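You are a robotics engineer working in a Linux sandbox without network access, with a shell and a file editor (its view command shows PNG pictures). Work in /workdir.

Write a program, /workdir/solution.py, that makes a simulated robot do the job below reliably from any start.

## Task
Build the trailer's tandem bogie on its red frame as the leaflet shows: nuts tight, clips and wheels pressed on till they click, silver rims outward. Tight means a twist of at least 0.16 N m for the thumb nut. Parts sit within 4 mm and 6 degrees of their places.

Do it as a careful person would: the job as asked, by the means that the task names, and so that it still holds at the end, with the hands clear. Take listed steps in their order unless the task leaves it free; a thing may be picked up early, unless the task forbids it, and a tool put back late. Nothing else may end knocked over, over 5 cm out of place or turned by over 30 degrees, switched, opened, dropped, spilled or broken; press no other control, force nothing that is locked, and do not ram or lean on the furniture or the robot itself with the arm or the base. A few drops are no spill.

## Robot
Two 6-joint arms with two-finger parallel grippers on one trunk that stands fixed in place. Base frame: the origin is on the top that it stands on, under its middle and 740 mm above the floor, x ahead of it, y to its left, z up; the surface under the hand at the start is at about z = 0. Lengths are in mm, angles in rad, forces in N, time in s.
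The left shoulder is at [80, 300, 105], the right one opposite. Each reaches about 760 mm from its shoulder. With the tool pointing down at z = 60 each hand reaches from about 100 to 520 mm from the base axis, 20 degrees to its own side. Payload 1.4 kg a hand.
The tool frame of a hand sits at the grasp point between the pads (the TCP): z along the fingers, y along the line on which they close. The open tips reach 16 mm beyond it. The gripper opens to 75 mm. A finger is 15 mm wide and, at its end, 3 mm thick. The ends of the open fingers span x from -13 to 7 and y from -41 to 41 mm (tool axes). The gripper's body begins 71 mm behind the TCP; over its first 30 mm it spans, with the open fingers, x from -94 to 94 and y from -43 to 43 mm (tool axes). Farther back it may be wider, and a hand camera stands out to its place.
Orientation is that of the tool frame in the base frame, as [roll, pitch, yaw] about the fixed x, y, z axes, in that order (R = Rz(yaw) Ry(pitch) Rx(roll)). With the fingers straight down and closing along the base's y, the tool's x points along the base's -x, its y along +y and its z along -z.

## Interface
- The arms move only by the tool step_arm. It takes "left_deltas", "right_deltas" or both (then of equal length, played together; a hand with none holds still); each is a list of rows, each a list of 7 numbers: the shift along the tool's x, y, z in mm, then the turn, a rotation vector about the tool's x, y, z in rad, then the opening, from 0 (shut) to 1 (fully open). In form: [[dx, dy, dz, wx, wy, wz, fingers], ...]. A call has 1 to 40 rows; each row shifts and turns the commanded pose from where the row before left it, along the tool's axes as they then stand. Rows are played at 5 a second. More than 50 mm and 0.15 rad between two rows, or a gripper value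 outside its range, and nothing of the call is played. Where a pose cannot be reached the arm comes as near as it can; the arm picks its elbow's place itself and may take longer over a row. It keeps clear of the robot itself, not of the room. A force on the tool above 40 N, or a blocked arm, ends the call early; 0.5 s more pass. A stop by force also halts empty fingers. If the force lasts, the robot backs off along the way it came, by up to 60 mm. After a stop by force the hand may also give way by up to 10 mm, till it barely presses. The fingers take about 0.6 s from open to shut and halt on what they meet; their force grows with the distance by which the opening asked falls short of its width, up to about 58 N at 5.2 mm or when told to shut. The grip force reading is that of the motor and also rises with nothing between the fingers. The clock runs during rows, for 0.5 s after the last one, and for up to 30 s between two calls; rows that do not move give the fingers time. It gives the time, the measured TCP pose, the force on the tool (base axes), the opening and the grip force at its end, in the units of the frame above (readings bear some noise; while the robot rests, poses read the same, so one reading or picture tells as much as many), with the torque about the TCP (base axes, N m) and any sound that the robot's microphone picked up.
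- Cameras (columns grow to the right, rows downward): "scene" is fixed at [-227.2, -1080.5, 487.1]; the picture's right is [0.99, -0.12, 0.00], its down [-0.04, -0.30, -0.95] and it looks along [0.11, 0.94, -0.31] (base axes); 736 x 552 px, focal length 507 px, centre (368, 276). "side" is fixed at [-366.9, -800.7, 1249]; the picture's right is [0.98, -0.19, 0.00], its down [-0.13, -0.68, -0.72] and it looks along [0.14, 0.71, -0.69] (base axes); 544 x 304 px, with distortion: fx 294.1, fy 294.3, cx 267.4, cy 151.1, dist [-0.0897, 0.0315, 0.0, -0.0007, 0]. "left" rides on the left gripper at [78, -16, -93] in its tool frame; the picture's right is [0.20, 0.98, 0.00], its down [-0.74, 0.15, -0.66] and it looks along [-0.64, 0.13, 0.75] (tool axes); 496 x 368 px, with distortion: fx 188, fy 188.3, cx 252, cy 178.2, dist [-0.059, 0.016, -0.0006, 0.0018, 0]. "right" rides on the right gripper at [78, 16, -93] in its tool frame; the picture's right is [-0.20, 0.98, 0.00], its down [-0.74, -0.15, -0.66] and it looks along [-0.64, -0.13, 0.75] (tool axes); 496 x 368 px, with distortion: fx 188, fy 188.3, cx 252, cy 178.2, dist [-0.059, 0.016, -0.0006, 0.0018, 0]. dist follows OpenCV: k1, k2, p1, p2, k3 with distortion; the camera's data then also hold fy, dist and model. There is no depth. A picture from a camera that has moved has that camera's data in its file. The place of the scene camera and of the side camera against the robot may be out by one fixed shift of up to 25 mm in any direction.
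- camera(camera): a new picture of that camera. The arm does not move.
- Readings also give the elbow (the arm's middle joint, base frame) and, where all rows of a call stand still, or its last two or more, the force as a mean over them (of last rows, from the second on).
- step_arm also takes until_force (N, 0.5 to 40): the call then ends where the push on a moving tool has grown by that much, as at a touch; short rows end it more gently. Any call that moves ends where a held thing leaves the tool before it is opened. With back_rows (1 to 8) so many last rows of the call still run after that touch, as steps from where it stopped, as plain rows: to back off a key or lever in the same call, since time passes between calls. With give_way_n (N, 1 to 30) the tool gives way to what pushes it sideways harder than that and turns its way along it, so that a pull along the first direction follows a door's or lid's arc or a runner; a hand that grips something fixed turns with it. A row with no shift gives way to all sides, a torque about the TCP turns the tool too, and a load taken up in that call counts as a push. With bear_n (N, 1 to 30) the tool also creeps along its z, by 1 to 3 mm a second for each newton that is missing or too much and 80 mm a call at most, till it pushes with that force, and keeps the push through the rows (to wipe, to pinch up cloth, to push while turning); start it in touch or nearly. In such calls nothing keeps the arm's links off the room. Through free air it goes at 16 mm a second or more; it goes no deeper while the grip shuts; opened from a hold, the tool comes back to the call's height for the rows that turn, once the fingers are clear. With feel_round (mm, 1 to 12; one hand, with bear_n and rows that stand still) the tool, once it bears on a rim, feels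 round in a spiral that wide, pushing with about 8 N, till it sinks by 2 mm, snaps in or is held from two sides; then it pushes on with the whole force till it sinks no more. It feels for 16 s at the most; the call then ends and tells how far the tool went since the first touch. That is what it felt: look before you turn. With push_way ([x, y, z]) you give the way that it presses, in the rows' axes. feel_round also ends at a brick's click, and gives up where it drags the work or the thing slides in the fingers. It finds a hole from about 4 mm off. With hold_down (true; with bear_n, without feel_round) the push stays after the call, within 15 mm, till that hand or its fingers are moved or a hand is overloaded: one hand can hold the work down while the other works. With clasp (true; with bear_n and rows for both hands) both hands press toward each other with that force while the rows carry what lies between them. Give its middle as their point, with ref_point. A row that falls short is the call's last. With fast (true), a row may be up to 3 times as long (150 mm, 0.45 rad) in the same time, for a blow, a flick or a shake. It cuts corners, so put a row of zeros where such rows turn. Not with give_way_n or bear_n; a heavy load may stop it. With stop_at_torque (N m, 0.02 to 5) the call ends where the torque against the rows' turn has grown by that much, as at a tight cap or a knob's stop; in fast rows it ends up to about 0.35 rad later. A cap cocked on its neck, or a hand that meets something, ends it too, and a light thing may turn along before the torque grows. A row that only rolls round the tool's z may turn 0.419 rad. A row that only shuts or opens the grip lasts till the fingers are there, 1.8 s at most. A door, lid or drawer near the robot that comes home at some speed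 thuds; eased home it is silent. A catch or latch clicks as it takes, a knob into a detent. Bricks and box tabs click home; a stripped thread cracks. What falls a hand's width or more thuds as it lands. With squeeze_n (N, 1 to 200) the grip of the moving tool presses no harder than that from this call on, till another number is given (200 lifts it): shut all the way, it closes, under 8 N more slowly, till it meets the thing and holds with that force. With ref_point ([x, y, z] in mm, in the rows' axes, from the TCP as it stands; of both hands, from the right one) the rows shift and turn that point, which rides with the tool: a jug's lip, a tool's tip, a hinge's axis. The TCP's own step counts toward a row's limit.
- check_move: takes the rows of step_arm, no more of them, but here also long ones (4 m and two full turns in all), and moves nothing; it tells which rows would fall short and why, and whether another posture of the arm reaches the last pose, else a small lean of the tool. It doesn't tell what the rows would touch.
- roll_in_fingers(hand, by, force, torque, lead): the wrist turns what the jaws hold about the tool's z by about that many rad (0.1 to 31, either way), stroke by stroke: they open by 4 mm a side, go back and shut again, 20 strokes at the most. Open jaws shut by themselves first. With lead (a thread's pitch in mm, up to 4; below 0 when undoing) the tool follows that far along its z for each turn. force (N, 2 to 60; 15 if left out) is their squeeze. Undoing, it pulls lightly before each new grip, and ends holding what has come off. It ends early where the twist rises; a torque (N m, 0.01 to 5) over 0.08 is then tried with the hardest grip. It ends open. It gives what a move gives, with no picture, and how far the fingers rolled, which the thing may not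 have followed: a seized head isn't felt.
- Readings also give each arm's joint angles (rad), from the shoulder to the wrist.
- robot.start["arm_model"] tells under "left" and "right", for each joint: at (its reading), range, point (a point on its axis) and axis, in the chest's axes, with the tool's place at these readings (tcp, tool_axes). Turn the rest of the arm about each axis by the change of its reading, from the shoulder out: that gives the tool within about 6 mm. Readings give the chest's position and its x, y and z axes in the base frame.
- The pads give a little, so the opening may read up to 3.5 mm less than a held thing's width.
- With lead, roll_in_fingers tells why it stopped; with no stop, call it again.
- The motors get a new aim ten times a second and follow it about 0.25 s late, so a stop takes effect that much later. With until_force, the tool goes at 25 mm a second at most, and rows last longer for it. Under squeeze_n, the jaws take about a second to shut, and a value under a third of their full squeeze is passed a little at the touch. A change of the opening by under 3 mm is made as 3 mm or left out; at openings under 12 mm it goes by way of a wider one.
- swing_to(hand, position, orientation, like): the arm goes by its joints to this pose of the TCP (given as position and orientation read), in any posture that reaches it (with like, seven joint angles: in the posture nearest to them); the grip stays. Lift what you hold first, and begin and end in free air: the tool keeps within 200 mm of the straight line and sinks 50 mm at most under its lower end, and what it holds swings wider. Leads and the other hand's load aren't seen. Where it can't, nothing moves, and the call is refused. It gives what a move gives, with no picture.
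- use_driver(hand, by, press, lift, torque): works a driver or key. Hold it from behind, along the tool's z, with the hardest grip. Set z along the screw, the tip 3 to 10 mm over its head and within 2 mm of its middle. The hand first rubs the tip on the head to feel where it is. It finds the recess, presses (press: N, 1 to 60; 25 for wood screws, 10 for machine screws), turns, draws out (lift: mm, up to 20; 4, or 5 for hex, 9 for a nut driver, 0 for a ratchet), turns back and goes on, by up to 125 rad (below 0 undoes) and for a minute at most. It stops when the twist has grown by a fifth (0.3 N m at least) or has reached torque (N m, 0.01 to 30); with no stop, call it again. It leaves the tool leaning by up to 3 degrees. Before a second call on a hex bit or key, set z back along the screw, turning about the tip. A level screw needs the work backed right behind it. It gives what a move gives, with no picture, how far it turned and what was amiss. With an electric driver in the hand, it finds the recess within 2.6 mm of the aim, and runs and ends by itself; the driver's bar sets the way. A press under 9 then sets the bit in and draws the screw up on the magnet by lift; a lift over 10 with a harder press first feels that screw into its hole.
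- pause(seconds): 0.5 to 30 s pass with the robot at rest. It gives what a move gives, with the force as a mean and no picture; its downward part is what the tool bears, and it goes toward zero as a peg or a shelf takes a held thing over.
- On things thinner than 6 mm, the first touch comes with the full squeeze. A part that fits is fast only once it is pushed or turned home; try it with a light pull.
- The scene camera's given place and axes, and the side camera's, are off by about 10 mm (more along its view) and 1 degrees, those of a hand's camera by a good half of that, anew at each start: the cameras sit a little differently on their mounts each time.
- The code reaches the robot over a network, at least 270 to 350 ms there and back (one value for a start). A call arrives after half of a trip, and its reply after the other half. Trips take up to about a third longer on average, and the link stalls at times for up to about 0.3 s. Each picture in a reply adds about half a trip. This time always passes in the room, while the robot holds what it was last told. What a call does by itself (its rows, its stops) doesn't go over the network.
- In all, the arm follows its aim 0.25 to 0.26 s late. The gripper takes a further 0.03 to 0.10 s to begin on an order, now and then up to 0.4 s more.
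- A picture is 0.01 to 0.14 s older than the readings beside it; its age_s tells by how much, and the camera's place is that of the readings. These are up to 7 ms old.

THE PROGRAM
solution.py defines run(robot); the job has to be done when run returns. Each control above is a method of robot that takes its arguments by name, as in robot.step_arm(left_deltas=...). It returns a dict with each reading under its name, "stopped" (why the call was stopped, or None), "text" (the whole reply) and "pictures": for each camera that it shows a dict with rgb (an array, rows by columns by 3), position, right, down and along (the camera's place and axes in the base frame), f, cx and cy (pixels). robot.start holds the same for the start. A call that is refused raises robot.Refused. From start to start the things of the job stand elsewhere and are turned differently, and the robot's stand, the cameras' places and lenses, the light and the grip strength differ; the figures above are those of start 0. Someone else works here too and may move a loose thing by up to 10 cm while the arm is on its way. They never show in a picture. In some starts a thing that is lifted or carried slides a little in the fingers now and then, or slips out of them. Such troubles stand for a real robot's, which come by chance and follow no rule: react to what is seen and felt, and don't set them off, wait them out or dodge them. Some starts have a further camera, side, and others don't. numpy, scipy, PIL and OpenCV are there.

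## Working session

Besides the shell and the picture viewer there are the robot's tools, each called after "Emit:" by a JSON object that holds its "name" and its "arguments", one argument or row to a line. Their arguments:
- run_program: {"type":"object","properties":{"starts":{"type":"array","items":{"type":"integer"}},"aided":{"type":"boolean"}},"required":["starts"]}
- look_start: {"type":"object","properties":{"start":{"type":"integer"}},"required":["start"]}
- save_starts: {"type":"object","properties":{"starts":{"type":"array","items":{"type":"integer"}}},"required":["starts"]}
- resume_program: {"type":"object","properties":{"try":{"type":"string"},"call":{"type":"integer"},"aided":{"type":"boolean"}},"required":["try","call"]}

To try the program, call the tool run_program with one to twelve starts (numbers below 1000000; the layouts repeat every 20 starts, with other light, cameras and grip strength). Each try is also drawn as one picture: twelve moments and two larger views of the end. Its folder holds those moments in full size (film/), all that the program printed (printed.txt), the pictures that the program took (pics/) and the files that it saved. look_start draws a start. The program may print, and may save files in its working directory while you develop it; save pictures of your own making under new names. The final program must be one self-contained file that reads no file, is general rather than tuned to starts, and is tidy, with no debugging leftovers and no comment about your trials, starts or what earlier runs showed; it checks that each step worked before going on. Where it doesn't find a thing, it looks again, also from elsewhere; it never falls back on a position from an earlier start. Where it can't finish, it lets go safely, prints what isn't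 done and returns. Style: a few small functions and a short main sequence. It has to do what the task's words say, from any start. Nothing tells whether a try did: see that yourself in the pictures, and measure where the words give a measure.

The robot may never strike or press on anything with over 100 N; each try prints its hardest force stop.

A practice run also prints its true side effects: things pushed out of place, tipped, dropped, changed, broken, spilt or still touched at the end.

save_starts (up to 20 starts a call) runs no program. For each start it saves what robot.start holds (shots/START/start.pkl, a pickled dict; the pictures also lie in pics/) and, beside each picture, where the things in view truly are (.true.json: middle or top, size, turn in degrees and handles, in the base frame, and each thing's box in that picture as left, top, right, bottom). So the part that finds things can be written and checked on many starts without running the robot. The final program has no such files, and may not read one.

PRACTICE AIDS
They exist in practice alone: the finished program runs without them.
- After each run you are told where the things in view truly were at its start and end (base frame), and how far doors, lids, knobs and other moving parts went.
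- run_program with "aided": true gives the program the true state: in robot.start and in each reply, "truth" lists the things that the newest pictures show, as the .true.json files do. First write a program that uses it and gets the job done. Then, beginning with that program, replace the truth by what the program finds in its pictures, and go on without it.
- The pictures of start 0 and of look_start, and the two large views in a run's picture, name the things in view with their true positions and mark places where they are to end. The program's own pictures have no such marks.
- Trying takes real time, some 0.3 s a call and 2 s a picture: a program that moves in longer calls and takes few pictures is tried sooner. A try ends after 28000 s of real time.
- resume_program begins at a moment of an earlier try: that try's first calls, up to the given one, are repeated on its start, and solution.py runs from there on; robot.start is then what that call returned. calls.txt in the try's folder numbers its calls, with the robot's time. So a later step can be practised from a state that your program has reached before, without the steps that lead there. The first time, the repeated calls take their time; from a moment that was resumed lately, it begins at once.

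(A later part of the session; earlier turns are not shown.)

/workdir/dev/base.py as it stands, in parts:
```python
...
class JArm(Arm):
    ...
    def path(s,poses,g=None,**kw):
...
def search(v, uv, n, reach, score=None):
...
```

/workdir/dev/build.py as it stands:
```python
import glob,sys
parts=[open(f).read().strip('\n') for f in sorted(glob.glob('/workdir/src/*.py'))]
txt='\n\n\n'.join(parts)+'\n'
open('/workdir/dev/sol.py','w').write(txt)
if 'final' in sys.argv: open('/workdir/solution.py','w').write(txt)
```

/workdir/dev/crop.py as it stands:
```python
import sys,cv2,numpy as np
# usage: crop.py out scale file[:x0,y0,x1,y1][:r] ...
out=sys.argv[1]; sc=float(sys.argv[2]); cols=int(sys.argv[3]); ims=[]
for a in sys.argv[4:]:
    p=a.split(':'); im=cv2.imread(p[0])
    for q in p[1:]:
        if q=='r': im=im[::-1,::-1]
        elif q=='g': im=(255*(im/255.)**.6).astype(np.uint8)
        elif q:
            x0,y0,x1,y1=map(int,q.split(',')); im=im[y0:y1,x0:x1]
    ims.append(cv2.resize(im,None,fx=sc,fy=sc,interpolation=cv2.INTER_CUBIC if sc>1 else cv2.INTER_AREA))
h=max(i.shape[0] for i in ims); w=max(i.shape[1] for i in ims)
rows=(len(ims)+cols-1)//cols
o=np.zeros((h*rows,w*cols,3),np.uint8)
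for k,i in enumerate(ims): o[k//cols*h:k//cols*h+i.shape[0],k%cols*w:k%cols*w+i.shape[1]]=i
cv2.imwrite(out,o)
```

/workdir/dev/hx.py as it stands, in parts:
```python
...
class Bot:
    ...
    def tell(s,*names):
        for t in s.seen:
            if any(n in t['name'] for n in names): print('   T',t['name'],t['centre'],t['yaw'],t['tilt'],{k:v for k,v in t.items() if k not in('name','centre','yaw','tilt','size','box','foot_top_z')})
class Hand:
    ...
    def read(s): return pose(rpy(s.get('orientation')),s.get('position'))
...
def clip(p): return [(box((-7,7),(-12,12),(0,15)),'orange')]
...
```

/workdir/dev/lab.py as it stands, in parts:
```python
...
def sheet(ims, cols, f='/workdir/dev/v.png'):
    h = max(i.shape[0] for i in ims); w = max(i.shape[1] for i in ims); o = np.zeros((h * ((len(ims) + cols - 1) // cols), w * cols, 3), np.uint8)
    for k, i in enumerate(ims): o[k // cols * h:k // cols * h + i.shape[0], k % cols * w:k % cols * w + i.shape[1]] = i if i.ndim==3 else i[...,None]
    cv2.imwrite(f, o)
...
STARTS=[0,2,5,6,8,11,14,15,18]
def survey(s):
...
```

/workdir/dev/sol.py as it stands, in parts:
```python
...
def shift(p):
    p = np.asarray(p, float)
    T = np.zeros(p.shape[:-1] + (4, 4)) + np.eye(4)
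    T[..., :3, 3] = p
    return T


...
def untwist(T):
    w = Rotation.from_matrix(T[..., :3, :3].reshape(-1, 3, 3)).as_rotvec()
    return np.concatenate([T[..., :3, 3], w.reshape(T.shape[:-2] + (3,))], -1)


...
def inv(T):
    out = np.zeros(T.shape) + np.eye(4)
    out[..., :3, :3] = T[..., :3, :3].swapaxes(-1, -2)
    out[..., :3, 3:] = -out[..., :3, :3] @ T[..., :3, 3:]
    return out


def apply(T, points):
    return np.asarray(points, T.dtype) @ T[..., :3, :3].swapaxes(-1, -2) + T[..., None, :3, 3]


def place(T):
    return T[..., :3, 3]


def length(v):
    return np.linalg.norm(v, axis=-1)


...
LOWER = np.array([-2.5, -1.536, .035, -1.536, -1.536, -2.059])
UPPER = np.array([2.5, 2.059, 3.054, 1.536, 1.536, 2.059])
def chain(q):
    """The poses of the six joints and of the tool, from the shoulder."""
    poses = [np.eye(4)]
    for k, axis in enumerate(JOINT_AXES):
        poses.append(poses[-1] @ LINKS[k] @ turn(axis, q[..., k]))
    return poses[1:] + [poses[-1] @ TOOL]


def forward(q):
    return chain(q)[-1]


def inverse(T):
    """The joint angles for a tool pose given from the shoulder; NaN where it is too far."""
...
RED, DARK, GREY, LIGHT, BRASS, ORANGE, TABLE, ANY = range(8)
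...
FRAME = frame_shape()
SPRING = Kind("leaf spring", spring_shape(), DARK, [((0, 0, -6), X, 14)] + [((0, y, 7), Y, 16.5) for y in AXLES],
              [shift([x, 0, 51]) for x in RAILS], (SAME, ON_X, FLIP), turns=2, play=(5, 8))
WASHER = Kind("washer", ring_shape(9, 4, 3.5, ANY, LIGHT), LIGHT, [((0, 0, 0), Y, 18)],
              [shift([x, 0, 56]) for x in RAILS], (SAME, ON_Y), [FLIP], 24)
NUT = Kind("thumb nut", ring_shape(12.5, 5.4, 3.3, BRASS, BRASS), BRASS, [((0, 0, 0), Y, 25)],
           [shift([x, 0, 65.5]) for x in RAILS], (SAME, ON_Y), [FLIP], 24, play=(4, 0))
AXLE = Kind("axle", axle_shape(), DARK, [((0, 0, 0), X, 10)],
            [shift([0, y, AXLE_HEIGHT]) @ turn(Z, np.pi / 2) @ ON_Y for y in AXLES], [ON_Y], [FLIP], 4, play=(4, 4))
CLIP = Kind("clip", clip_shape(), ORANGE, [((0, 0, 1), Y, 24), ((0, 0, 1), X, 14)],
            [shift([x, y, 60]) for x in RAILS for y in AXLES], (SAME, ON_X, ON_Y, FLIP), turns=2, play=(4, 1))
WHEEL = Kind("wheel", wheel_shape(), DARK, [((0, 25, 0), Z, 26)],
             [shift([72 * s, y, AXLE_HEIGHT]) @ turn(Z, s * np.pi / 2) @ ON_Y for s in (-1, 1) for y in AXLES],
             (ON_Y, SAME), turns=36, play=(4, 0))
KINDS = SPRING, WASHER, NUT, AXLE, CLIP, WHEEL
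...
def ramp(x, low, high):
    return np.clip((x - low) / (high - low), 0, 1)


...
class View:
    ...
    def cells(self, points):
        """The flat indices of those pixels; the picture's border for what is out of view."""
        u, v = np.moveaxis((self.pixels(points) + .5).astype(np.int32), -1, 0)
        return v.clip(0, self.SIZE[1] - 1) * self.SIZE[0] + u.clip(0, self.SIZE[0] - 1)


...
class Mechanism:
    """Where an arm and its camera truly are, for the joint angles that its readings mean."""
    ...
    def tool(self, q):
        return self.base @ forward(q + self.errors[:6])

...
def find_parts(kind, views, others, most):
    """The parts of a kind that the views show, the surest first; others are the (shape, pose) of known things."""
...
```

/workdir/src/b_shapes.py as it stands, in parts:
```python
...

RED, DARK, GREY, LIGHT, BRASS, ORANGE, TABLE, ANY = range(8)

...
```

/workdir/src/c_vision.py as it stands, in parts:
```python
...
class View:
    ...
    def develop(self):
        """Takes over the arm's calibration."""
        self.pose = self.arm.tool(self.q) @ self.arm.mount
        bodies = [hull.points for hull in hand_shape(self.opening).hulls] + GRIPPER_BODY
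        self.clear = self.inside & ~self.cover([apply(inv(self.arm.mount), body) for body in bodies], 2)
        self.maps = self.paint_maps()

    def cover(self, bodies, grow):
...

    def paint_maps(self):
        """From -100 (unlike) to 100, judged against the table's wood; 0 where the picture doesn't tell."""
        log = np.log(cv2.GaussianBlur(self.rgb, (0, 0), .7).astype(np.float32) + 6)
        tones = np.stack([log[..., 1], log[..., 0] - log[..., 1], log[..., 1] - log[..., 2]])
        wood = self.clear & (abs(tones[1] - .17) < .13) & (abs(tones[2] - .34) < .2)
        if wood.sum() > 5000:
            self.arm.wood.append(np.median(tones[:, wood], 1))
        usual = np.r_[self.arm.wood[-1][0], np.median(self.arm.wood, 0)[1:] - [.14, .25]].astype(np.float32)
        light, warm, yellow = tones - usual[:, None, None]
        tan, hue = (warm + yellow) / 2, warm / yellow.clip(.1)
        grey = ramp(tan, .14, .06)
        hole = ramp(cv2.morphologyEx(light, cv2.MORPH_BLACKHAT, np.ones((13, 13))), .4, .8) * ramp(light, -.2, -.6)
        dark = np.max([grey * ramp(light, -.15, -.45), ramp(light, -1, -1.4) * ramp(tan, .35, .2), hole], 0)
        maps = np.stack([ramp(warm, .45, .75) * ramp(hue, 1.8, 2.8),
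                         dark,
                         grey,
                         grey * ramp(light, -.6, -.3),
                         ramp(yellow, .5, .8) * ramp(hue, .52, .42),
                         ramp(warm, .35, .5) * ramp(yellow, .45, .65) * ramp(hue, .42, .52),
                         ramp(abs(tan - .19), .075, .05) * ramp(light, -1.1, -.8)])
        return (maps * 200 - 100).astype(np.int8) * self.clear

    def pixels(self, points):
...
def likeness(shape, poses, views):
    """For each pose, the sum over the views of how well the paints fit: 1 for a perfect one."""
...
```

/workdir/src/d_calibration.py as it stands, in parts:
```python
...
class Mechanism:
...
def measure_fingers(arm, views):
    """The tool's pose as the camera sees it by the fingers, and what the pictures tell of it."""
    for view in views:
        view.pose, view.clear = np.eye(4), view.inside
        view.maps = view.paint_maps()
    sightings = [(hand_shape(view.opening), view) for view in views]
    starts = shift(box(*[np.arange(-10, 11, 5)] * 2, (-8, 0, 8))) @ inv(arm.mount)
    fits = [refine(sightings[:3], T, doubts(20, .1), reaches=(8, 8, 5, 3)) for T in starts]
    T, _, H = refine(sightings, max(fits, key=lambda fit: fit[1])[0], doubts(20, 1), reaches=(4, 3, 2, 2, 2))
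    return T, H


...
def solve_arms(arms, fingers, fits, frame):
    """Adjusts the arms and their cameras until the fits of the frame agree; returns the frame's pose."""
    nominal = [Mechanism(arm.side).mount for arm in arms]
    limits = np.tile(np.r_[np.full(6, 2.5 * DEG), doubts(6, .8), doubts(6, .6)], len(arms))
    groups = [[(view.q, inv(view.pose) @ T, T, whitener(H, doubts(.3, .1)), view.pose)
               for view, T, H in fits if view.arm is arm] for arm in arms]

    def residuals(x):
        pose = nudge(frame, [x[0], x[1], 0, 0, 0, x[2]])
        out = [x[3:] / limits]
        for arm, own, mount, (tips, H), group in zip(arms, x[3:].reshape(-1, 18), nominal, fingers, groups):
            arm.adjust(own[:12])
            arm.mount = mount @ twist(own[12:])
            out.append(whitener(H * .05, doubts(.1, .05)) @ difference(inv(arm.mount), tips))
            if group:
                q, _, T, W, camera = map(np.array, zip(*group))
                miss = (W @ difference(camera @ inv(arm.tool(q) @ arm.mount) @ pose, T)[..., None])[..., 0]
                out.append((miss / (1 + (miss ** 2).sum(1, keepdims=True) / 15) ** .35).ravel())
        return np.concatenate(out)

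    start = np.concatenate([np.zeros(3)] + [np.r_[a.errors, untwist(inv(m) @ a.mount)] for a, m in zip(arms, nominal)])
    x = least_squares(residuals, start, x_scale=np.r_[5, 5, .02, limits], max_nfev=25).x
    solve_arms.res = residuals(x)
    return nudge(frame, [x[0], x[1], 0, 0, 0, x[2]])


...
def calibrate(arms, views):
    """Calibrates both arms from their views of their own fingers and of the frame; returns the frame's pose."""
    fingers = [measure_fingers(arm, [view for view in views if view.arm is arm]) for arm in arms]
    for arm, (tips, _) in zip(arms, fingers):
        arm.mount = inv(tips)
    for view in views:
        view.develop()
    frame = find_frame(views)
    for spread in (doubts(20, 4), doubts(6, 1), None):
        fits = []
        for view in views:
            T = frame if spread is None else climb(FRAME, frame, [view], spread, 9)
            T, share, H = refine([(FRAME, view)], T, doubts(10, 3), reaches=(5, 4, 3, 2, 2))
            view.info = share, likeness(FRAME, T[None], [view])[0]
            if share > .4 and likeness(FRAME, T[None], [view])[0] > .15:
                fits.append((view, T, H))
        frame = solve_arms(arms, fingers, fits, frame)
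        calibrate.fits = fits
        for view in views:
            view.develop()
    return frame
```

```bash
cd /workdir
cat > solution.py <<'E'
import sys; sys.path.insert(0,'/workdir/dev')
from sol import *
import pickle,time
def run(robot):
    out=[]; side='left'; m=Mechanism(side); r=robot.start; rng=np.random.default_rng(1)
    T = shift(r[side + "_position"]); T[:3, :3] = Rotation.from_euler("xyz", r[side + "_orientation"]).as_matrix(); c=inverse(inv(m.shoulder) @ T)
    q=rng.uniform(LOWER+.05,UPPER-.05,(400000,6)); q[:,0]=rng.uniform(-1.7,1.2,len(q)); T=m.tool(q); p=place(T)
    ok=(T[:,2,2]<-.4)&(p[:,2]>15)&(p[:,2]<200)&(q[:,2]>.45)&(p[:,0]>40)
    near=ok&(length(p[:,:2]-[60,300])<230); pole=ok&(length(p[:,:2])<220)
    Q=np.r_[q[near][:220],q[pole][:140],q[ok&(p[:,1]>50)&~near&~pole][:100]]
    for g in Q:
        P=forward(np.linspace(c,g,41)); rows=np.c_[untwist(inv(P[:-1])@P[1:]),np.ones(40)].tolist()
        try: t=robot.check_move(left_deltas=rows)
        except robot.Refused as e: t={'text':'REF '+str(e)}
        out.append((c,g,t))
    pickle.dump(out,open('log.pkl','wb'))
    r=robot.step_arm(left_deltas=[[0,0,0,0,0,0,1]]); print(r.keys(), list(r['pictures']))
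E
```

```text
(no output)
```

Emit:
{"name": "run_program", "arguments": {
  "starts": [0]
}}

```text
start 0: the program ran to its end; ended at 165 s after 461 calls; force stops 0; side effects: none; picture: runs/028_start0/film.png
truly, at the start (base frame, mm): bogie frame middle [296.0, -6.0, 35.0], turned -89.0 degrees; leaf spring middle [484.0, 436.0, 11.0], turned 146.0 degrees; clamp washer middle [536.0, 302.0, 4.0], turned 71.0 degrees; leaf spring middle [263.0, 142.0, 11.0], turned 58.0 degrees; clamp washer middle [412.0, 546.0, 4.0], turned 48.0 degrees; axle middle [236.0, -311.0, 16.0], turned -2.0 degrees; axle middle [444.0, -175.0, 23.0], turned -95.0 degrees; thumb nut middle [477.0, 40.0, 6.0], turned -29.0 degrees; thumb nut middle [482.0, -54.0, 6.0], turned 23.0 degrees; trailer wheel middle [243.0, 324.0, 50.0], turned -96.0 degrees; trailer wheel middle [259.0, -117.0, 50.0], turned -105.0 degrees; trailer wheel middle [237.0, 267.0, 50.0], turned -96.0 degrees; trailer wheel middle [244.0, -173.0, 50.0], turned -105.0 degrees; axle clip middle [316.0, 315.0, 7.0], turned -34.0 degrees; axle clip middle [223.0, 420.0, 7.0], turned -148.0 degrees; axle clip middle [598.0, 330.0, 7.0], turned 138.0 degrees
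truly, at the end (base frame, mm): bogie frame middle [296.0, -6.0, 35.0], turned -89.0 degrees; leaf spring middle [484.0, 436.0, 11.0], turned 146.0 degrees; clamp washer middle [536.0, 302.0, 4.0], turned 71.0 degrees; leaf spring middle [263.0, 142.0, 11.0], turned 58.0 degrees; clamp washer middle [412.0, 546.0, 4.0], turned 48.0 degrees; axle middle [236.0, -311.0, 16.0], turned -2.0 degrees; axle middle [444.0, -175.0, 23.0], turned -95.0 degrees; thumb nut middle [477.0, 40.0, 6.0], turned -29.0 degrees; thumb nut middle [482.0, -54.0, 6.0], turned 23.0 degrees; trailer wheel middle [243.0, 324.0, 50.0], turned -96.0 degrees; trailer wheel middle [259.0, -117.0, 50.0], turned -105.0 degrees; trailer wheel middle [237.0, 267.0, 50.0], turned -96.0 degrees; trailer wheel middle [244.0, -173.0, 50.0], turned -105.0 degrees; axle clip middle [316.0, 315.0, 7.0], turned -34.0 degrees; axle clip middle [223.0, 420.0, 7.0], turned -148.0 degrees; axle clip middle [598.0, 330.0, 7.0], turned 138.0 degrees
dict_keys(['stopped', 'text', 't', 'left_position', 'left_orientation', 'left_force', 'left_mean force', 'left_wrist_torque', 'left_opening', 'left_gripper_force', 'left_joint angles', 'left_elbow', 'right_position', 'right_orientation', 'right_force', 'right_mean force', 'right_wrist_torque', 'right_opening', 'right_gripper_force', 'right_joint angles', 'right_elbow', "left joints allow a turn about the tool's z of", 'chest position', 'chest axes', 'pictures']) []
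```

```bash
cd /workdir; cat > dev/t.py <<'E'
from lab import *
import re,collections
L=pickle.load(open('/workdir/runs/028_start0/log.pkl','rb'))
C=collections.Counter(re.sub(r'[-\d.]+','#',t['text'])[:260] for c,g,t in L)
for k,v in C.most_common(10): print(v,k)
print(L[0][2].keys())
E
cd dev; python t.py
```

```text
335 every row is in reach
14 left hand would fall short: row # (row #: the arm would meet the robot's body; short by # mm and # rad; no clear posture reaches the last pose from here; it does with the tool turned by [#, #, #] rad about the base axes)
11 left hand would fall short: row #, #, #, # (row #: the arm would meet the robot's body; short by # mm and # rad; no clear posture reaches the last pose from here; it does with the tool turned by [#, #, #] rad about the base axes)
11 left hand would fall short: row #, # (row #: the arm would meet the robot's body; short by # mm and # rad; no clear posture reaches the last pose from here; it does with the tool turned by [#, #, #] rad about the base axes)
10 left hand would fall short: row #, #, #, #, #, # (row #: the arm would meet the robot's body; short by # mm and # rad; no clear posture reaches the last pose from here; it does with the tool turned by [#, #, #] rad about the base axes)
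6 left hand would fall short: row #, #, #, #, #, #, #, #, #, #, #, # (row #: the arm would meet the robot's body; short by # mm and # rad; no clear posture reaches the last pose from here)
6 left hand would fall short: row #, #, #, #, #, #, # (row #: the arm would meet the robot's body; short by # mm and # rad; no clear posture reaches the last pose from here)
6 left hand would fall short: row #, #, #, #, #, #, #, #, #, # (row #: the arm would meet the robot's body; short by # mm and # rad; no clear posture reaches the last pose from here)
6 left hand would fall short: row #, #, #, #, #, #, #, #, # (row #: the arm would meet the robot's body; short by # mm and # rad; no clear posture reaches the last pose from here; it does with the tool turned by [#, #, #] rad about the base axes)
5 left hand would fall short: row #, #, #, #, # (row #: the arm would meet the robot's body; short by # mm and # rad; no clear posture reaches the last pose from here)
dict_keys(['stopped', 'text', 'left hand would fall short', 'pictures'])
```

```bash
cd /workdir; cat > dev/t.py <<'E'
from lab import *
import re,collections
L=pickle.load(open('/workdir/runs/028_start0/log.pkl','rb')); m=Mechanism('left')
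ok=[];bad=[];why=collections.Counter()
for c,g,t in L:
    Q=np.linspace(c,g,41); r=re.search(r'short: row (\d+)',t['text'])
    if r: k=int(r[1]); ok+=list(Q[max(1,k-4):k]); bad.append(Q[k]); why[re.search(r'\(row \d+: ([^;]*)',t['text'])[1]]+=1
    else: ok+=list(Q[-8::2])+[g]
ok=np.array(ok);bad=np.array(bad);print(why,len(ok),len(bad)); pickle.dump((ok,bad),open('self.pkl','wb'))
T=m.tool(bad); 
for q,t in list(zip(bad,T))[::4]: print(np.degrees(q).round(),place(t).round(),place(t@m.mount).round())
E
cd dev; python t.py; python crop.py v.png 1.3 1 ../start0/pics/000_scene.png
```

```text
Counter({"the arm would meet the robot's body": 125}) 2175 125
[  46.  -43.  171.   39.   63. -104.] [255. 260.  89.] [225. 300. 201.]
[ -6. -21. 139.  77.   7. -10.] [124. 265.  70.] [ 76. 253. 182.]
[ 27.   3. 143.  74.  34. -86.] [203. 228.  55.] [287. 255. 140.]
[-25.  -3. 132.  78.  15.  19.] [127. 239.  69.] [114. 282. 182.]
[ -1. -24. 136.  68. -42. -31.] [183. 393.  95.] [123. 291. 129.]
[-14.  17. 136.  71. -31. -28.] [148. 349.  30.] [120. 262. 111.]
[ 10. -42. 145.  72.  15. -76.] [180. 235.  83.] [175. 181. 193.]
[ -6.  -5. 135.  75.  20.  32.] [144. 255.  57.] [116. 317. 159.]
[-30. -74. 148.  71. -46.  91.] [202. 392. 173.] [126. 421. 264.]
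[-29.  -9. 133.  74. -19.  -2.] [174. 295.  72.] [109. 278. 174.]
[ 14. -29. 136.  69.  29.  13.] [191. 258.  96.] [ 97. 283. 171.]
[-22. -30. 146.  76.  47. -19.] [ 60. 158. 115.] [ 32. 213. 220.]
[  8. -38. 147.  66.  23.  -9.] [153. 240.  62.] [ 70. 240. 152.]
[ 18. -67. 141.  62.  21.  40.] [200. 310. 138.] [ 83. 344. 141.]
[-14. -58. 147.  60.  -3.  46.] [203. 306.  90.] [111. 371. 137.]
[-47. -70. 141.  56. -29.  16.] [216. 268. 167.] [108. 325. 156.]
[-25.   8. 132.  79. -48. -11.] [205. 363.  96.] [137. 295. 172.]
[-11. -44. 143.  67.  55.  69.] [160. 167. 116.] [141. 287. 104.]
[  7. -59. 160.  79.  64. -42.] [ 92. 141. 130.] [ 39. 189. 229.]
[ 16.  27. 136.  71.  -6. -36.] [111. 305.  11.] [167. 251. 105.]
[ 38. -50. 142.  79.  39.  86.] [179. 302.  96.] [ 87. 380. 117.]
[-22. -18. 150.  66.  32. -75.] [ 97. 150.  60.] [121. 122. 176.]
[-84. -50. 133.  73.  -0.   4.] [ 76. 190. 128.] [ 54. 298. 181.]
[-13. -10. 155.  49.  46. -27.] [108. 151.  38.] [ 80. 192. 150.]
[-87. -34. 139.  16. -24. -93.] [106. -32. 192.] [ -4.  -2. 237.]
[  7. -59. 160.  79.  64. -42.] [ 92. 141. 130.] [ 39. 189. 229.]
[-22. -18. 150.  66.  32. -75.] [ 97. 150.  60.] [121. 122. 176.]
[-58. -56. 147.  60.   1. -56.] [100. 158.  86.] [  1. 183. 154.]
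[-24. -59. 141.  70.  36.  58.] [138. 190. 121.] [117. 310. 132.]
[-73. -14. 153. -18. -11. -50.] [164. -44.  70.] [56. 13. 76.]
[-81.  12. 111.  55. -38. -64.] [177.  16.  48.] [58. 18. 73.]
[-95. -51. 170.  25. -21.  95.] [144. 103.  36.] [191. 176. 123.]
```

View /workdir/start0/pics/000_scene.png

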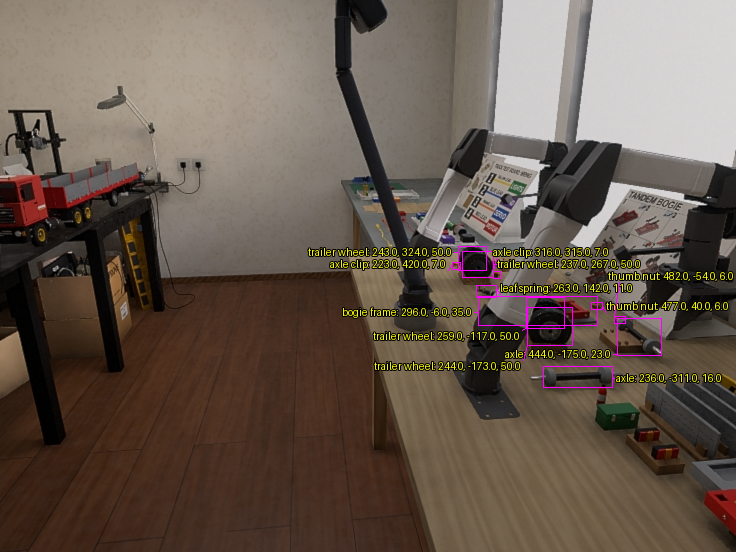

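```bash
cd /workdir; cat > dev/t.py <<'E'
from lab import *
from scipy.optimize import minimize
ok,bad=pickle.load(open('self.pkl','rb')); m=Mechanism('left')
def seg(p,a,b):
    d=b-a; t=np.clip(((p-a)*d).sum(-1)/(d*d).sum(-1),0,1); return length(p-a-t[...,None]*d)
P=np.array([[78,-16,-93],[-70,0,-75],[0,0,-90],[0,0,0],[-44,0,-166]],float)
def D(q,P):
    c=chain(q); p=apply(m.shoulder@c[-1],P); a=place(m.shoulder@c[1])[:,None]; b=place(m.shoulder@c[2])[:,None]
    return np.stack([seg(p,np.array([60,300,0.]),np.array([60,300,105.])),seg(p,a,b),seg(p,np.zeros(3),np.array([-30,0,400.]))],-1)
do,db=D(ok,P),D(bad,P)
print(do.min(0)); print(np.percentile(do,.5,axis=0))
R=np.percentile(do,.3,axis=0)
print(np.sort((db-R).min((1,2))).round()); print(np.bincount((db-R).reshape(len(db),-1).argmin(1),minlength=15).reshape(5,3))
def f(x):
    P=x[:12].reshape(4,3); r=x[12:16,None]+x[16:19]
    a=(D(ok,P)-r).min((1,2)); b=(D(bad,P)-r).min((1,2)); return np.log1p(np.exp(-a/3)).sum()*.3+np.log1p(np.exp(b/3)).sum()
x=minimize(f,np.r_[P[:4].ravel(),40,40,40,10,45,45,45.],method='Powell',options=dict(maxfev=6000)).x
print(x[:12].reshape(4,3),x[12:]); P=x[:12].reshape(4,3); r=x[12:16,None]+x[16:19]
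print(np.sort((D(bad,P)-r).min((1,2)))[::-1][:20].round(),np.sort((D(ok,P)-r).min((1,2)))[:30].round())
E
cd dev; OMP_NUM_THREADS=1 python t.py
```

```text
[[ 58.53  42.79  23.48]
 [100.94  88.43  17.77]
 [100.56  81.01  61.47]
 [ 60.23  65.47  62.57]
 [ 92.79  79.29  47.8 ]]
[[ 74.55  51.71  50.07]
 [110.35  95.94  89.44]
 [111.71  95.4   96.6 ]
 [ 92.66  83.78  89.13]
 [105.48  91.25  88.58]]
[-37. -28. -21. -19. -18. -17. -16. -16. -16. -15. -15. -14. -13. -13.  -9.  -9.  -8.  -8.  -7.  -6.  -6.  -6.  -6.  -5.  -4.  -4.  -4.  -4.  -3.  -3.  -2.  -2.  -2.  -2.  -2.  -2.  -1.  -1.  -1.
  -1.  -0.   0.   0.   1.   1.   1.   1.   1.   1.   1.   3.   3.   3.   4.   4.   4.   5.   5.   5.   5.   5.   5.   6.   6.   6.   7.   7.   7.   7.   7.   8.   8.   8.   8.   9.   9.   9.   9.
   9.  10.  10.  10.  10.  10.  10.  11.  11.  11.  11.  12.  12.  12.  12.  13.  16.  16.  16.  17.  17.  18.  18.  18.  19.  20.  20.  20.  20.  20.  20.  21.  22.  22.  23.  23.  23.  24.  26.
  26.  30.  34.  35.  42.  44.  44.  58.]
[[24 28  8]
 [ 5 11  1]
 [13  8  1]
 [ 9  6  2]
 [ 4  5  0]]
[[  75.86  -19.52 -119.09]
 [ -17.53   -0.84 -130.28]
 [ -32.8    -0.53  -56.04]
 [  79.84   79.25  -37.6 ]] [ 21.93  51.44  70.48 -30.96  23.08  45.47  24.96]
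[35. 23. 23. 17. 13. 13. 11. 10.  9.  7.  7.  7.  6.  5.  4.  3.  3.  3.  3.  3.] [-44. -32. -28. -26. -22. -20. -19. -18. -18. -17. -16. -14. -14. -13. -13. -13. -13. -13. -13. -13. -12. -12. -11. -10. -10. -10. -10. -10.  -9.  -9.]
```

```bash
cd /workdir; cat > src/f_heights.py <<'E'
# ---------------------------------------------------------------- what stands in the way

MAP_CORNER, MAP_SIZE = np.array([-200, -720]), (1000, 1440)
LEVELS = np.array([0, 6, 12, 20, 28, 40, 55, 75, 100, 130, 170, 255], np.uint8)


def carve(views):
    """A map of heights, by the millimetre: the lowest level through which two views see the bare table."""
    ground = np.dstack([np.moveaxis(np.mgrid[2:MAP_SIZE[0]:4, 2:MAP_SIZE[1]:4], 0, -1) + MAP_CORNER,
                        np.zeros(np.array(MAP_SIZE) // 4)]).astype(np.float32)
    votes = np.zeros(LEVELS.shape + ground.shape[:2], np.uint8)
    votes[-1] = 2
    for view in views:
        bare = cv2.erode((view.maps[TABLE] > 0).astype(np.uint8), np.ones((3, 3))).ravel()
        for k in np.flatnonzero(LEVELS < place(view.pose)[2] - 40):
            seen = apply((inv(view.pose) @ shift(LEVELS[k] * Z)).astype(np.float32), ground)
            votes[k] += bare[view.cells(seen)] & (seen[..., 2] > 20) & ((seen ** 2).sum(-1) < 520 ** 2)
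    return cv2.resize(LEVELS[(votes >= 2).argmax(0)], MAP_SIZE[::-1], interpolation=cv2.INTER_NEAREST)


def stamp(things):
    """The map of the heights of (shape, pose) pairs."""
    heights = np.zeros(MAP_SIZE, np.uint8)
    solids = [apply(T, hull.points) for shape, T in things for hull in shape.hulls]
    for corners in sorted(solids, key=lambda corners: corners[:, 2].max()):
        rim = cv2.convexHull(((corners[:, :2] - MAP_CORNER)[:, ::-1] * 16).astype(np.int32))
        cv2.fillConvexPoly(heights, rim, round(np.clip(corners[:, 2].max(), 1, 255)), shift=4)
    return heights


def widened(heights, by):
    return cv2.dilate(heights, np.ones((2 * by + 1,) * 2))


def above(heights, points):
    """How far each point lies above a map."""
    i, j = np.moveaxis((points[..., :2] + (.5 - MAP_CORNER).astype(points.dtype)).astype(np.int32), -1, 0)
    return points[..., 2] - heights[i.clip(0, MAP_SIZE[0] - 1), j.clip(0, MAP_SIZE[1] - 1)]
E
cat > dev/mk.py <<'E'
from lab import *
for s in STARTS[int(sys.argv[1])::2]:
    A,V,F,truth=survey(s); others=[(FRAME,F)]; PP=[]
    for k in (WHEEL,AXLE,SPRING,CLIP,NUT,WASHER):
        P=find_parts(k,V,others,len(k.seats)); others+=[(k.shape,p.pose) for p in P]; PP+=[(k.name,p.pose,p.quality) for p in P]
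    t=time.time(); H=carve(V); print(s,time.time()-t)
    pickle.dump((PP,H),open(f'parts{s}.pkl','wb'))
E
python dev/build.py; cd dev; export OMP_NUM_THREADS=1; python mk.py 0 & python mk.py 1; wait
cat > t.py <<'E'
from lab import *
K={k.name:k for k in KINDS}; ims=[]
for s in (0,8,11,18,14,6):
    PP,H=pickle.load(open(f'parts{s}.pkl','rb')); F=pickle.load(open(f'cal{s}.pkl','rb'))[1]
    im=cv2.applyColorMap((np.sqrt(H/255)*255).astype(np.uint8),cv2.COLORMAP_TURBO); S=stamp([(K[n].shape,T) for n,T,q in PP]+[(FRAME,F)])>0
    im[S^(cv2.erode(S.astype(np.uint8),np.ones((5,5)))>0)]=255
    ims.append(cv2.resize(im[::-1,::-1],None,fx=.5,fy=.5,interpolation=cv2.INTER_AREA))
sheet(ims,2)
E
python t.py
```

```text
2 0.8695409297943115
6 0.907848596572876
11 0.821321964263916
15 0.9520869255065918
0 0.8948228359222412
5 0.9423043727874756
8 0.8332347869873047
14 0.9014873504638672
18 0.9029147624969482
```

View /workdir/dev/v.png

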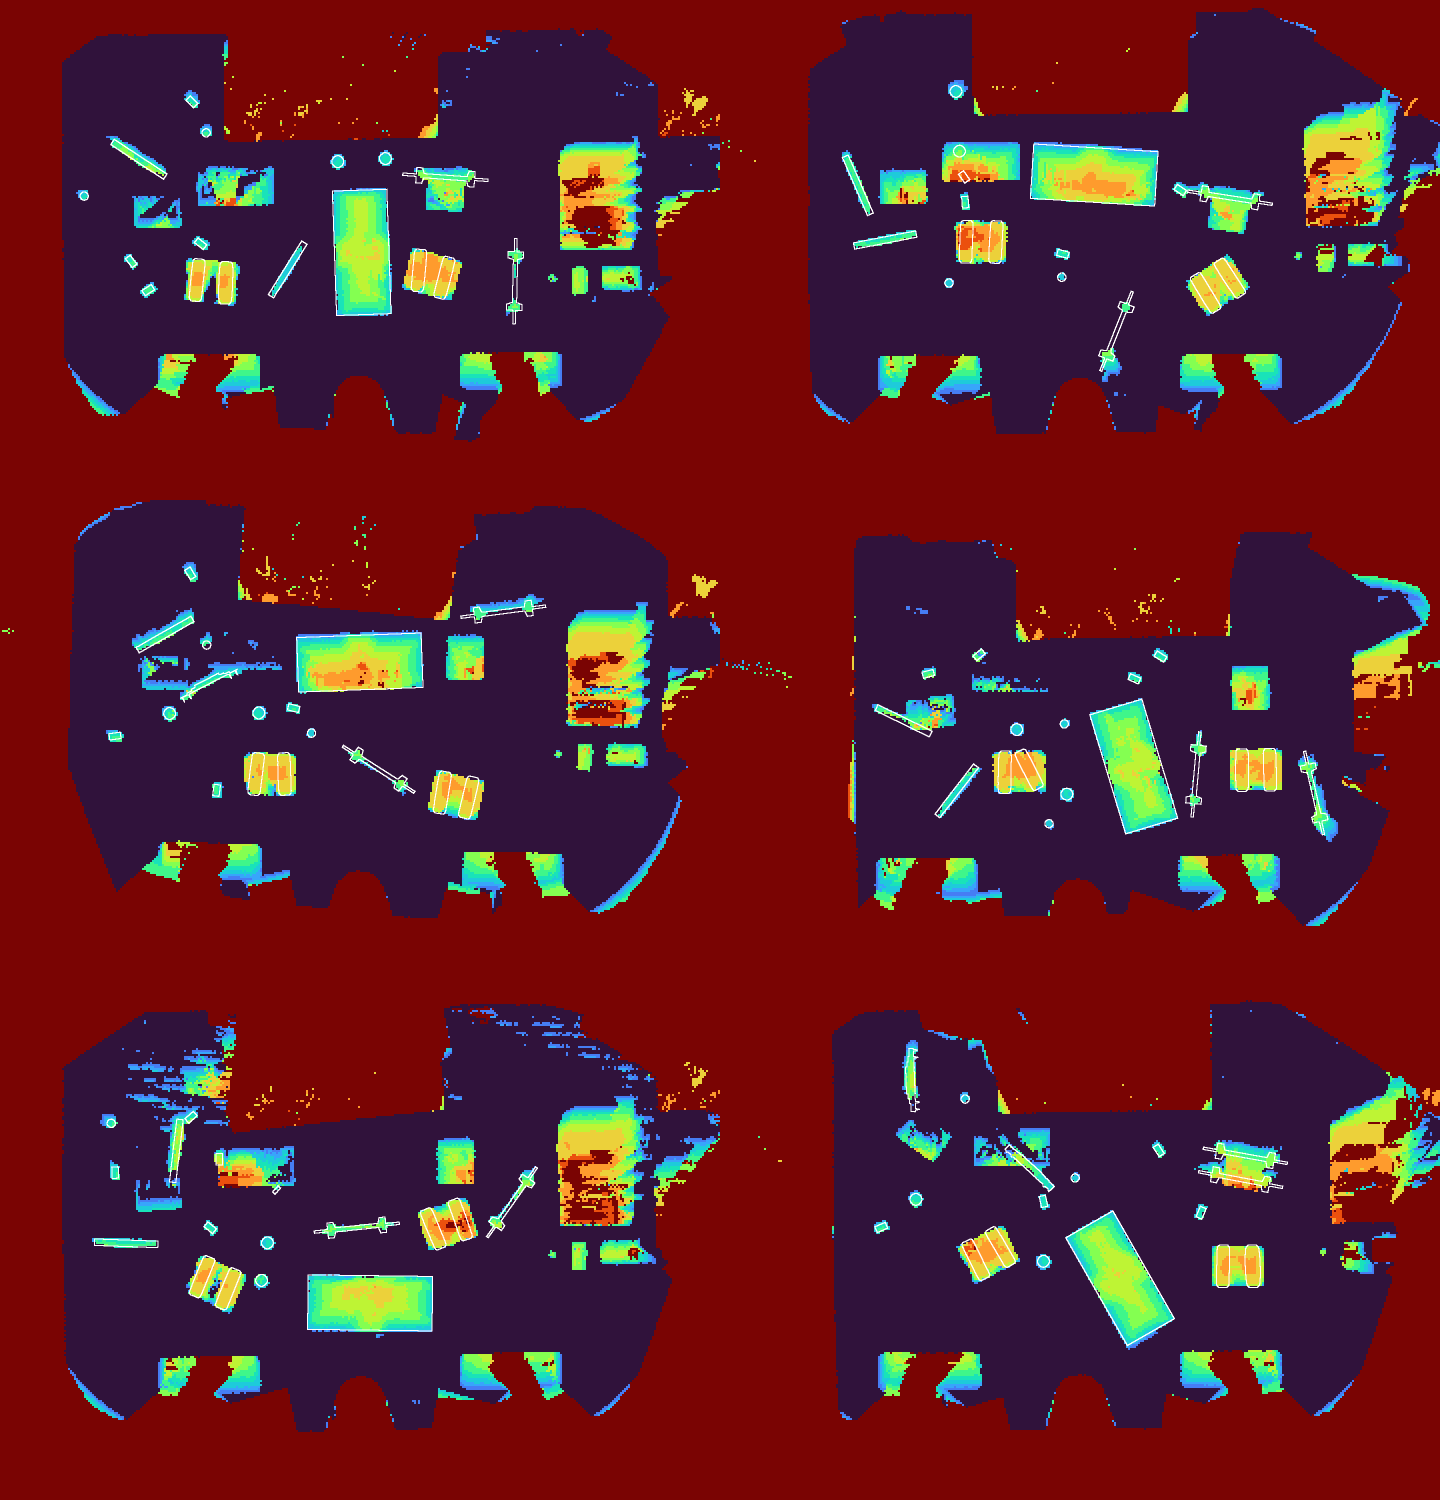

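```bash
cd /workdir/dev; cat > t.py <<'E'
from lab import *
ims=[]
for s in (0,8,11,18,14,6):
    A,V,F,truth=survey(s)
    g=np.dstack([np.moveaxis(np.mgrid[2:1000:4, 2:1440:4], 0, -1) + MAP_CORNER, np.full((250,360),5.)]).astype(np.float32); S=0;W=1e-9
    for v in V:
        log = np.log(cv2.GaussianBlur(v.rgb, (0, 0), .7).astype(np.float32) + 6); tan=(log[...,0]-log[...,2])/2
        wood=v.maps[TABLE]>0; tan=tan-np.median(tan[wood])+.19 if wood.sum()>100 else tan
        ok=v.clear&(tan>.12)&(tan<.45)&(v.maps[DARK]<0)
        seen=apply(inv(v.pose).astype(np.float32),g); c=v.cells(seen); w=ok.ravel()[c]*(seen[...,2]>20)/(seen**2).sum(-1); S=S+w*tan.ravel()[c]; W=W+w
    im=cv2.applyColorMap((ramp(S/W,.1,.4)*255).astype(np.uint8),cv2.COLORMAP_TURBO)
    ims.append(cv2.resize(im[::-1,::-1],None,fx=1.6,fy=1.6))
sheet(ims,2)
E
OMP_NUM_THREADS=1 python t.py
```

```text
(no output)
```

View /workdir/dev/v.png

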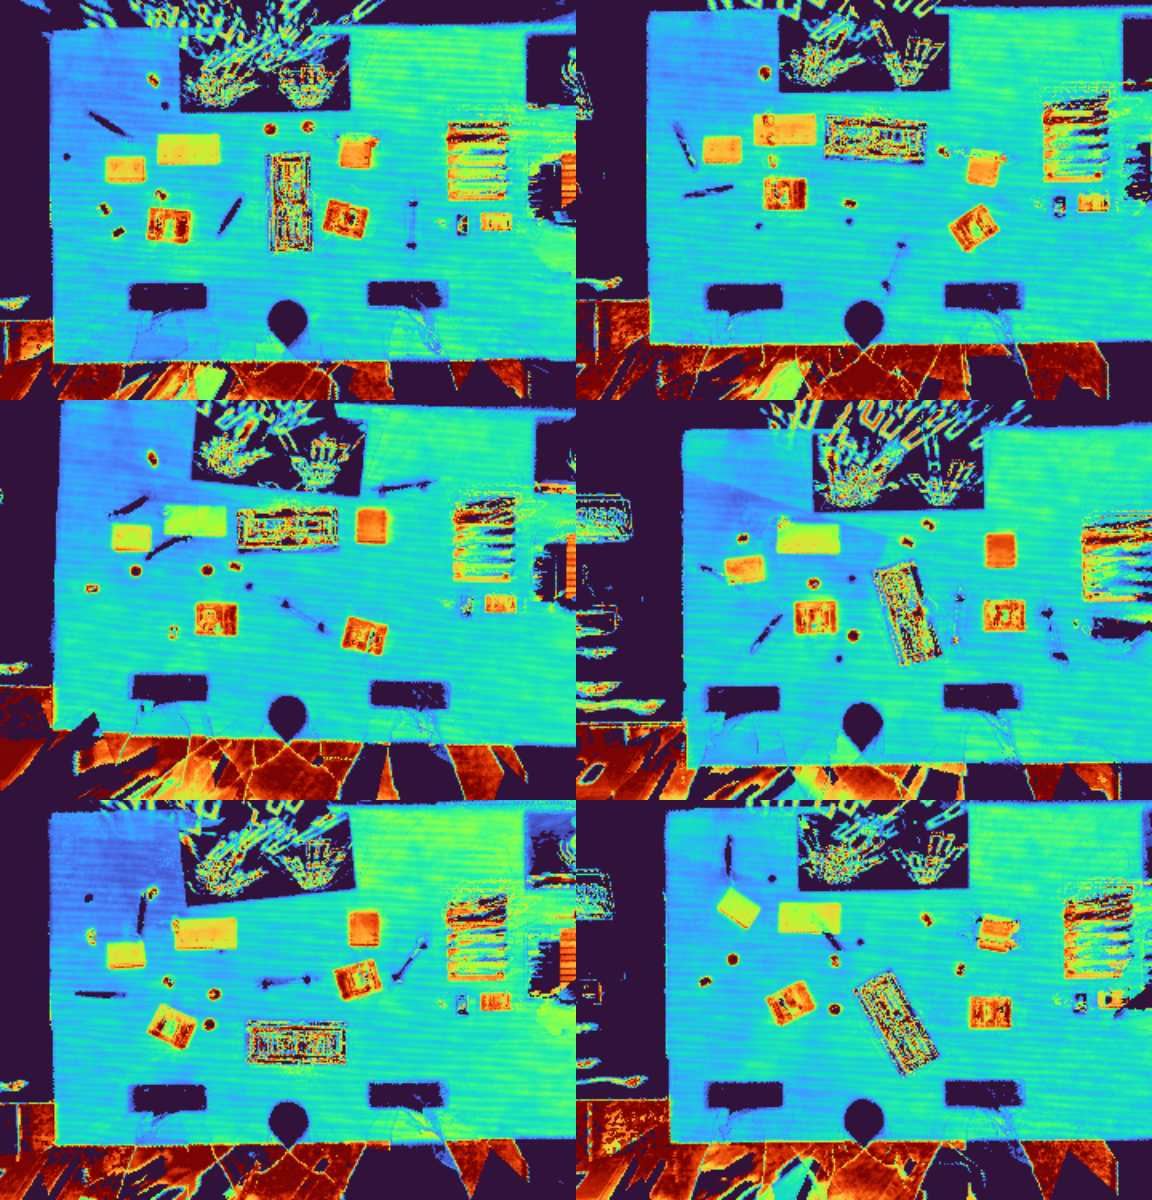

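```bash
cd /workdir; python - <<'E'
import re
def sub(f,a,b):
    s=open(f).read(); assert a in s,(f,a); open(f,'w').write(s.replace(a,b))
sub('src/b_shapes.py',"RED, DARK, GREY, LIGHT, BRASS, ORANGE, TABLE, ANY = range(8)","RED, DARK, GREY, LIGHT, BRASS, ORANGE, ANY = range(7)")
sub('src/c_vision.py',"""                         ramp(warm, .35, .5) * ramp(yellow, .45, .65) * ramp(hue, .42, .52),
                         ramp(abs(tan - .19), .075, .05) * ramp(light, -1.1, -.8)])
        return (maps * 200 - 100).astype(np.int8) * self.clear
""","""                         ramp(warm, .35, .5) * ramp(yellow, .45, .65) * ramp(hue, .42, .52)])
        self.maps = (maps * 200 - 100).astype(np.int8) * self.clear
        self.tan = np.where(self.clear & (tan > .11) & (tan < .45) & (light > -1.1), tan * 500, 0).astype(np.uint8)
""")
sub('src/c_vision.py',"        self.maps = self.paint_maps()\n","        self.read_paints()\n")
sub('src/c_vision.py','''    def paint_maps(self):
        """From -100 (unlike) to 100, judged against the table's wood; 0 where the picture doesn't tell."""''','''    def read_paints(self):
        """Maps from -100 (unlike a paint) to 100, and of how tan the wood is; 0 where the picture doesn't tell."""''')
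sub('src/d_calibration.py',"        view.maps = view.paint_maps()\n","        view.read_paints()\n")
sub('src/d_calibration.py',"            view.info = share, likeness(FRAME, T[None], [view])[0]\n","")
sub('src/d_calibration.py',"        calibrate.fits = fits\n","")
sub('src/d_calibration.py',"    solve_arms.res = residuals(x)\n","    residuals(x)\n")
s=open('src/f_heights.py').read(); i=s.index('def carve'); j=s.index('def stamp')
s=s[:i]+'''def carve(views):
    """A map of heights by the millimetre: the lowest level through which two views see wood, or a board's."""
    ground = np.dstack([np.moveaxis(np.mgrid[2:MAP_SIZE[0]:4, 2:MAP_SIZE[1]:4], 0, -1) + MAP_CORNER,
                        np.zeros(np.array(MAP_SIZE) // 4)]).astype(np.float32)
    votes, tan = np.zeros(LEVELS.shape + ground.shape[:2]), 0.
    votes[-1] = 2
    for view in views:
        wood = cv2.erode(view.tan, np.ones((3, 3))).ravel()
        for k in np.flatnonzero(LEVELS < place(view.pose)[2] - 40):
            seen = apply((inv(view.pose) @ shift(LEVELS[k] * Z)).astype(np.float32), ground)
            shade = wood[view.cells(seen)] * ((seen[..., 2] > 20) & ((seen ** 2).sum(-1) < 520 ** 2))
            votes[k] += shade > 0
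            tan = tan + shade * float(k == 1)
    tan = (tan / votes[1].clip(1)).astype(np.uint8)
    boards = cv2.medianBlur(tan, 3) > cv2.medianBlur(np.maximum(tan, 85), 51) + 18.
    heights = np.maximum(LEVELS[(votes >= 2).argmax(0)], boards * np.uint8(BOARD))
    return cv2.resize(cv2.medianBlur(heights, 3), MAP_SIZE[::-1], interpolation=cv2.INTER_NEAREST)


'''+s[j:]
s=s.replace("170, 255], np.uint8)\n","170, 255], np.uint8)\nBOARD = 10\n")
open('src/f_heights.py','w').write(s)
E
python dev/build.py; cd dev; cat > t.py <<'E'
from lab import *
K={k.name:k for k in KINDS}; ims=[]
for s in STARTS:
    A,V,F,truth=survey(s); PP,H=pickle.load(open(f'parts{s}.pkl','rb')); H=carve(V); pickle.dump((PP,H),open(f'parts{s}.pkl','wb'))
    im=cv2.applyColorMap((np.sqrt(H/255)*255).astype(np.uint8),cv2.COLORMAP_TURBO); S=stamp([(K[n].shape,T) for n,T,q in PP]+[(FRAME,F)])>0
    im[S^(cv2.erode(S.astype(np.uint8),np.ones((5,5)))>0)]=255
    ims.append(cv2.resize(im[900:200:-1,1340:150:-1],None,fx=.45,fy=.45,interpolation=cv2.INTER_AREA))
sheet(ims,3)
E
OMP_NUM_THREADS=1 python t.py
```

```text
(no output)
```

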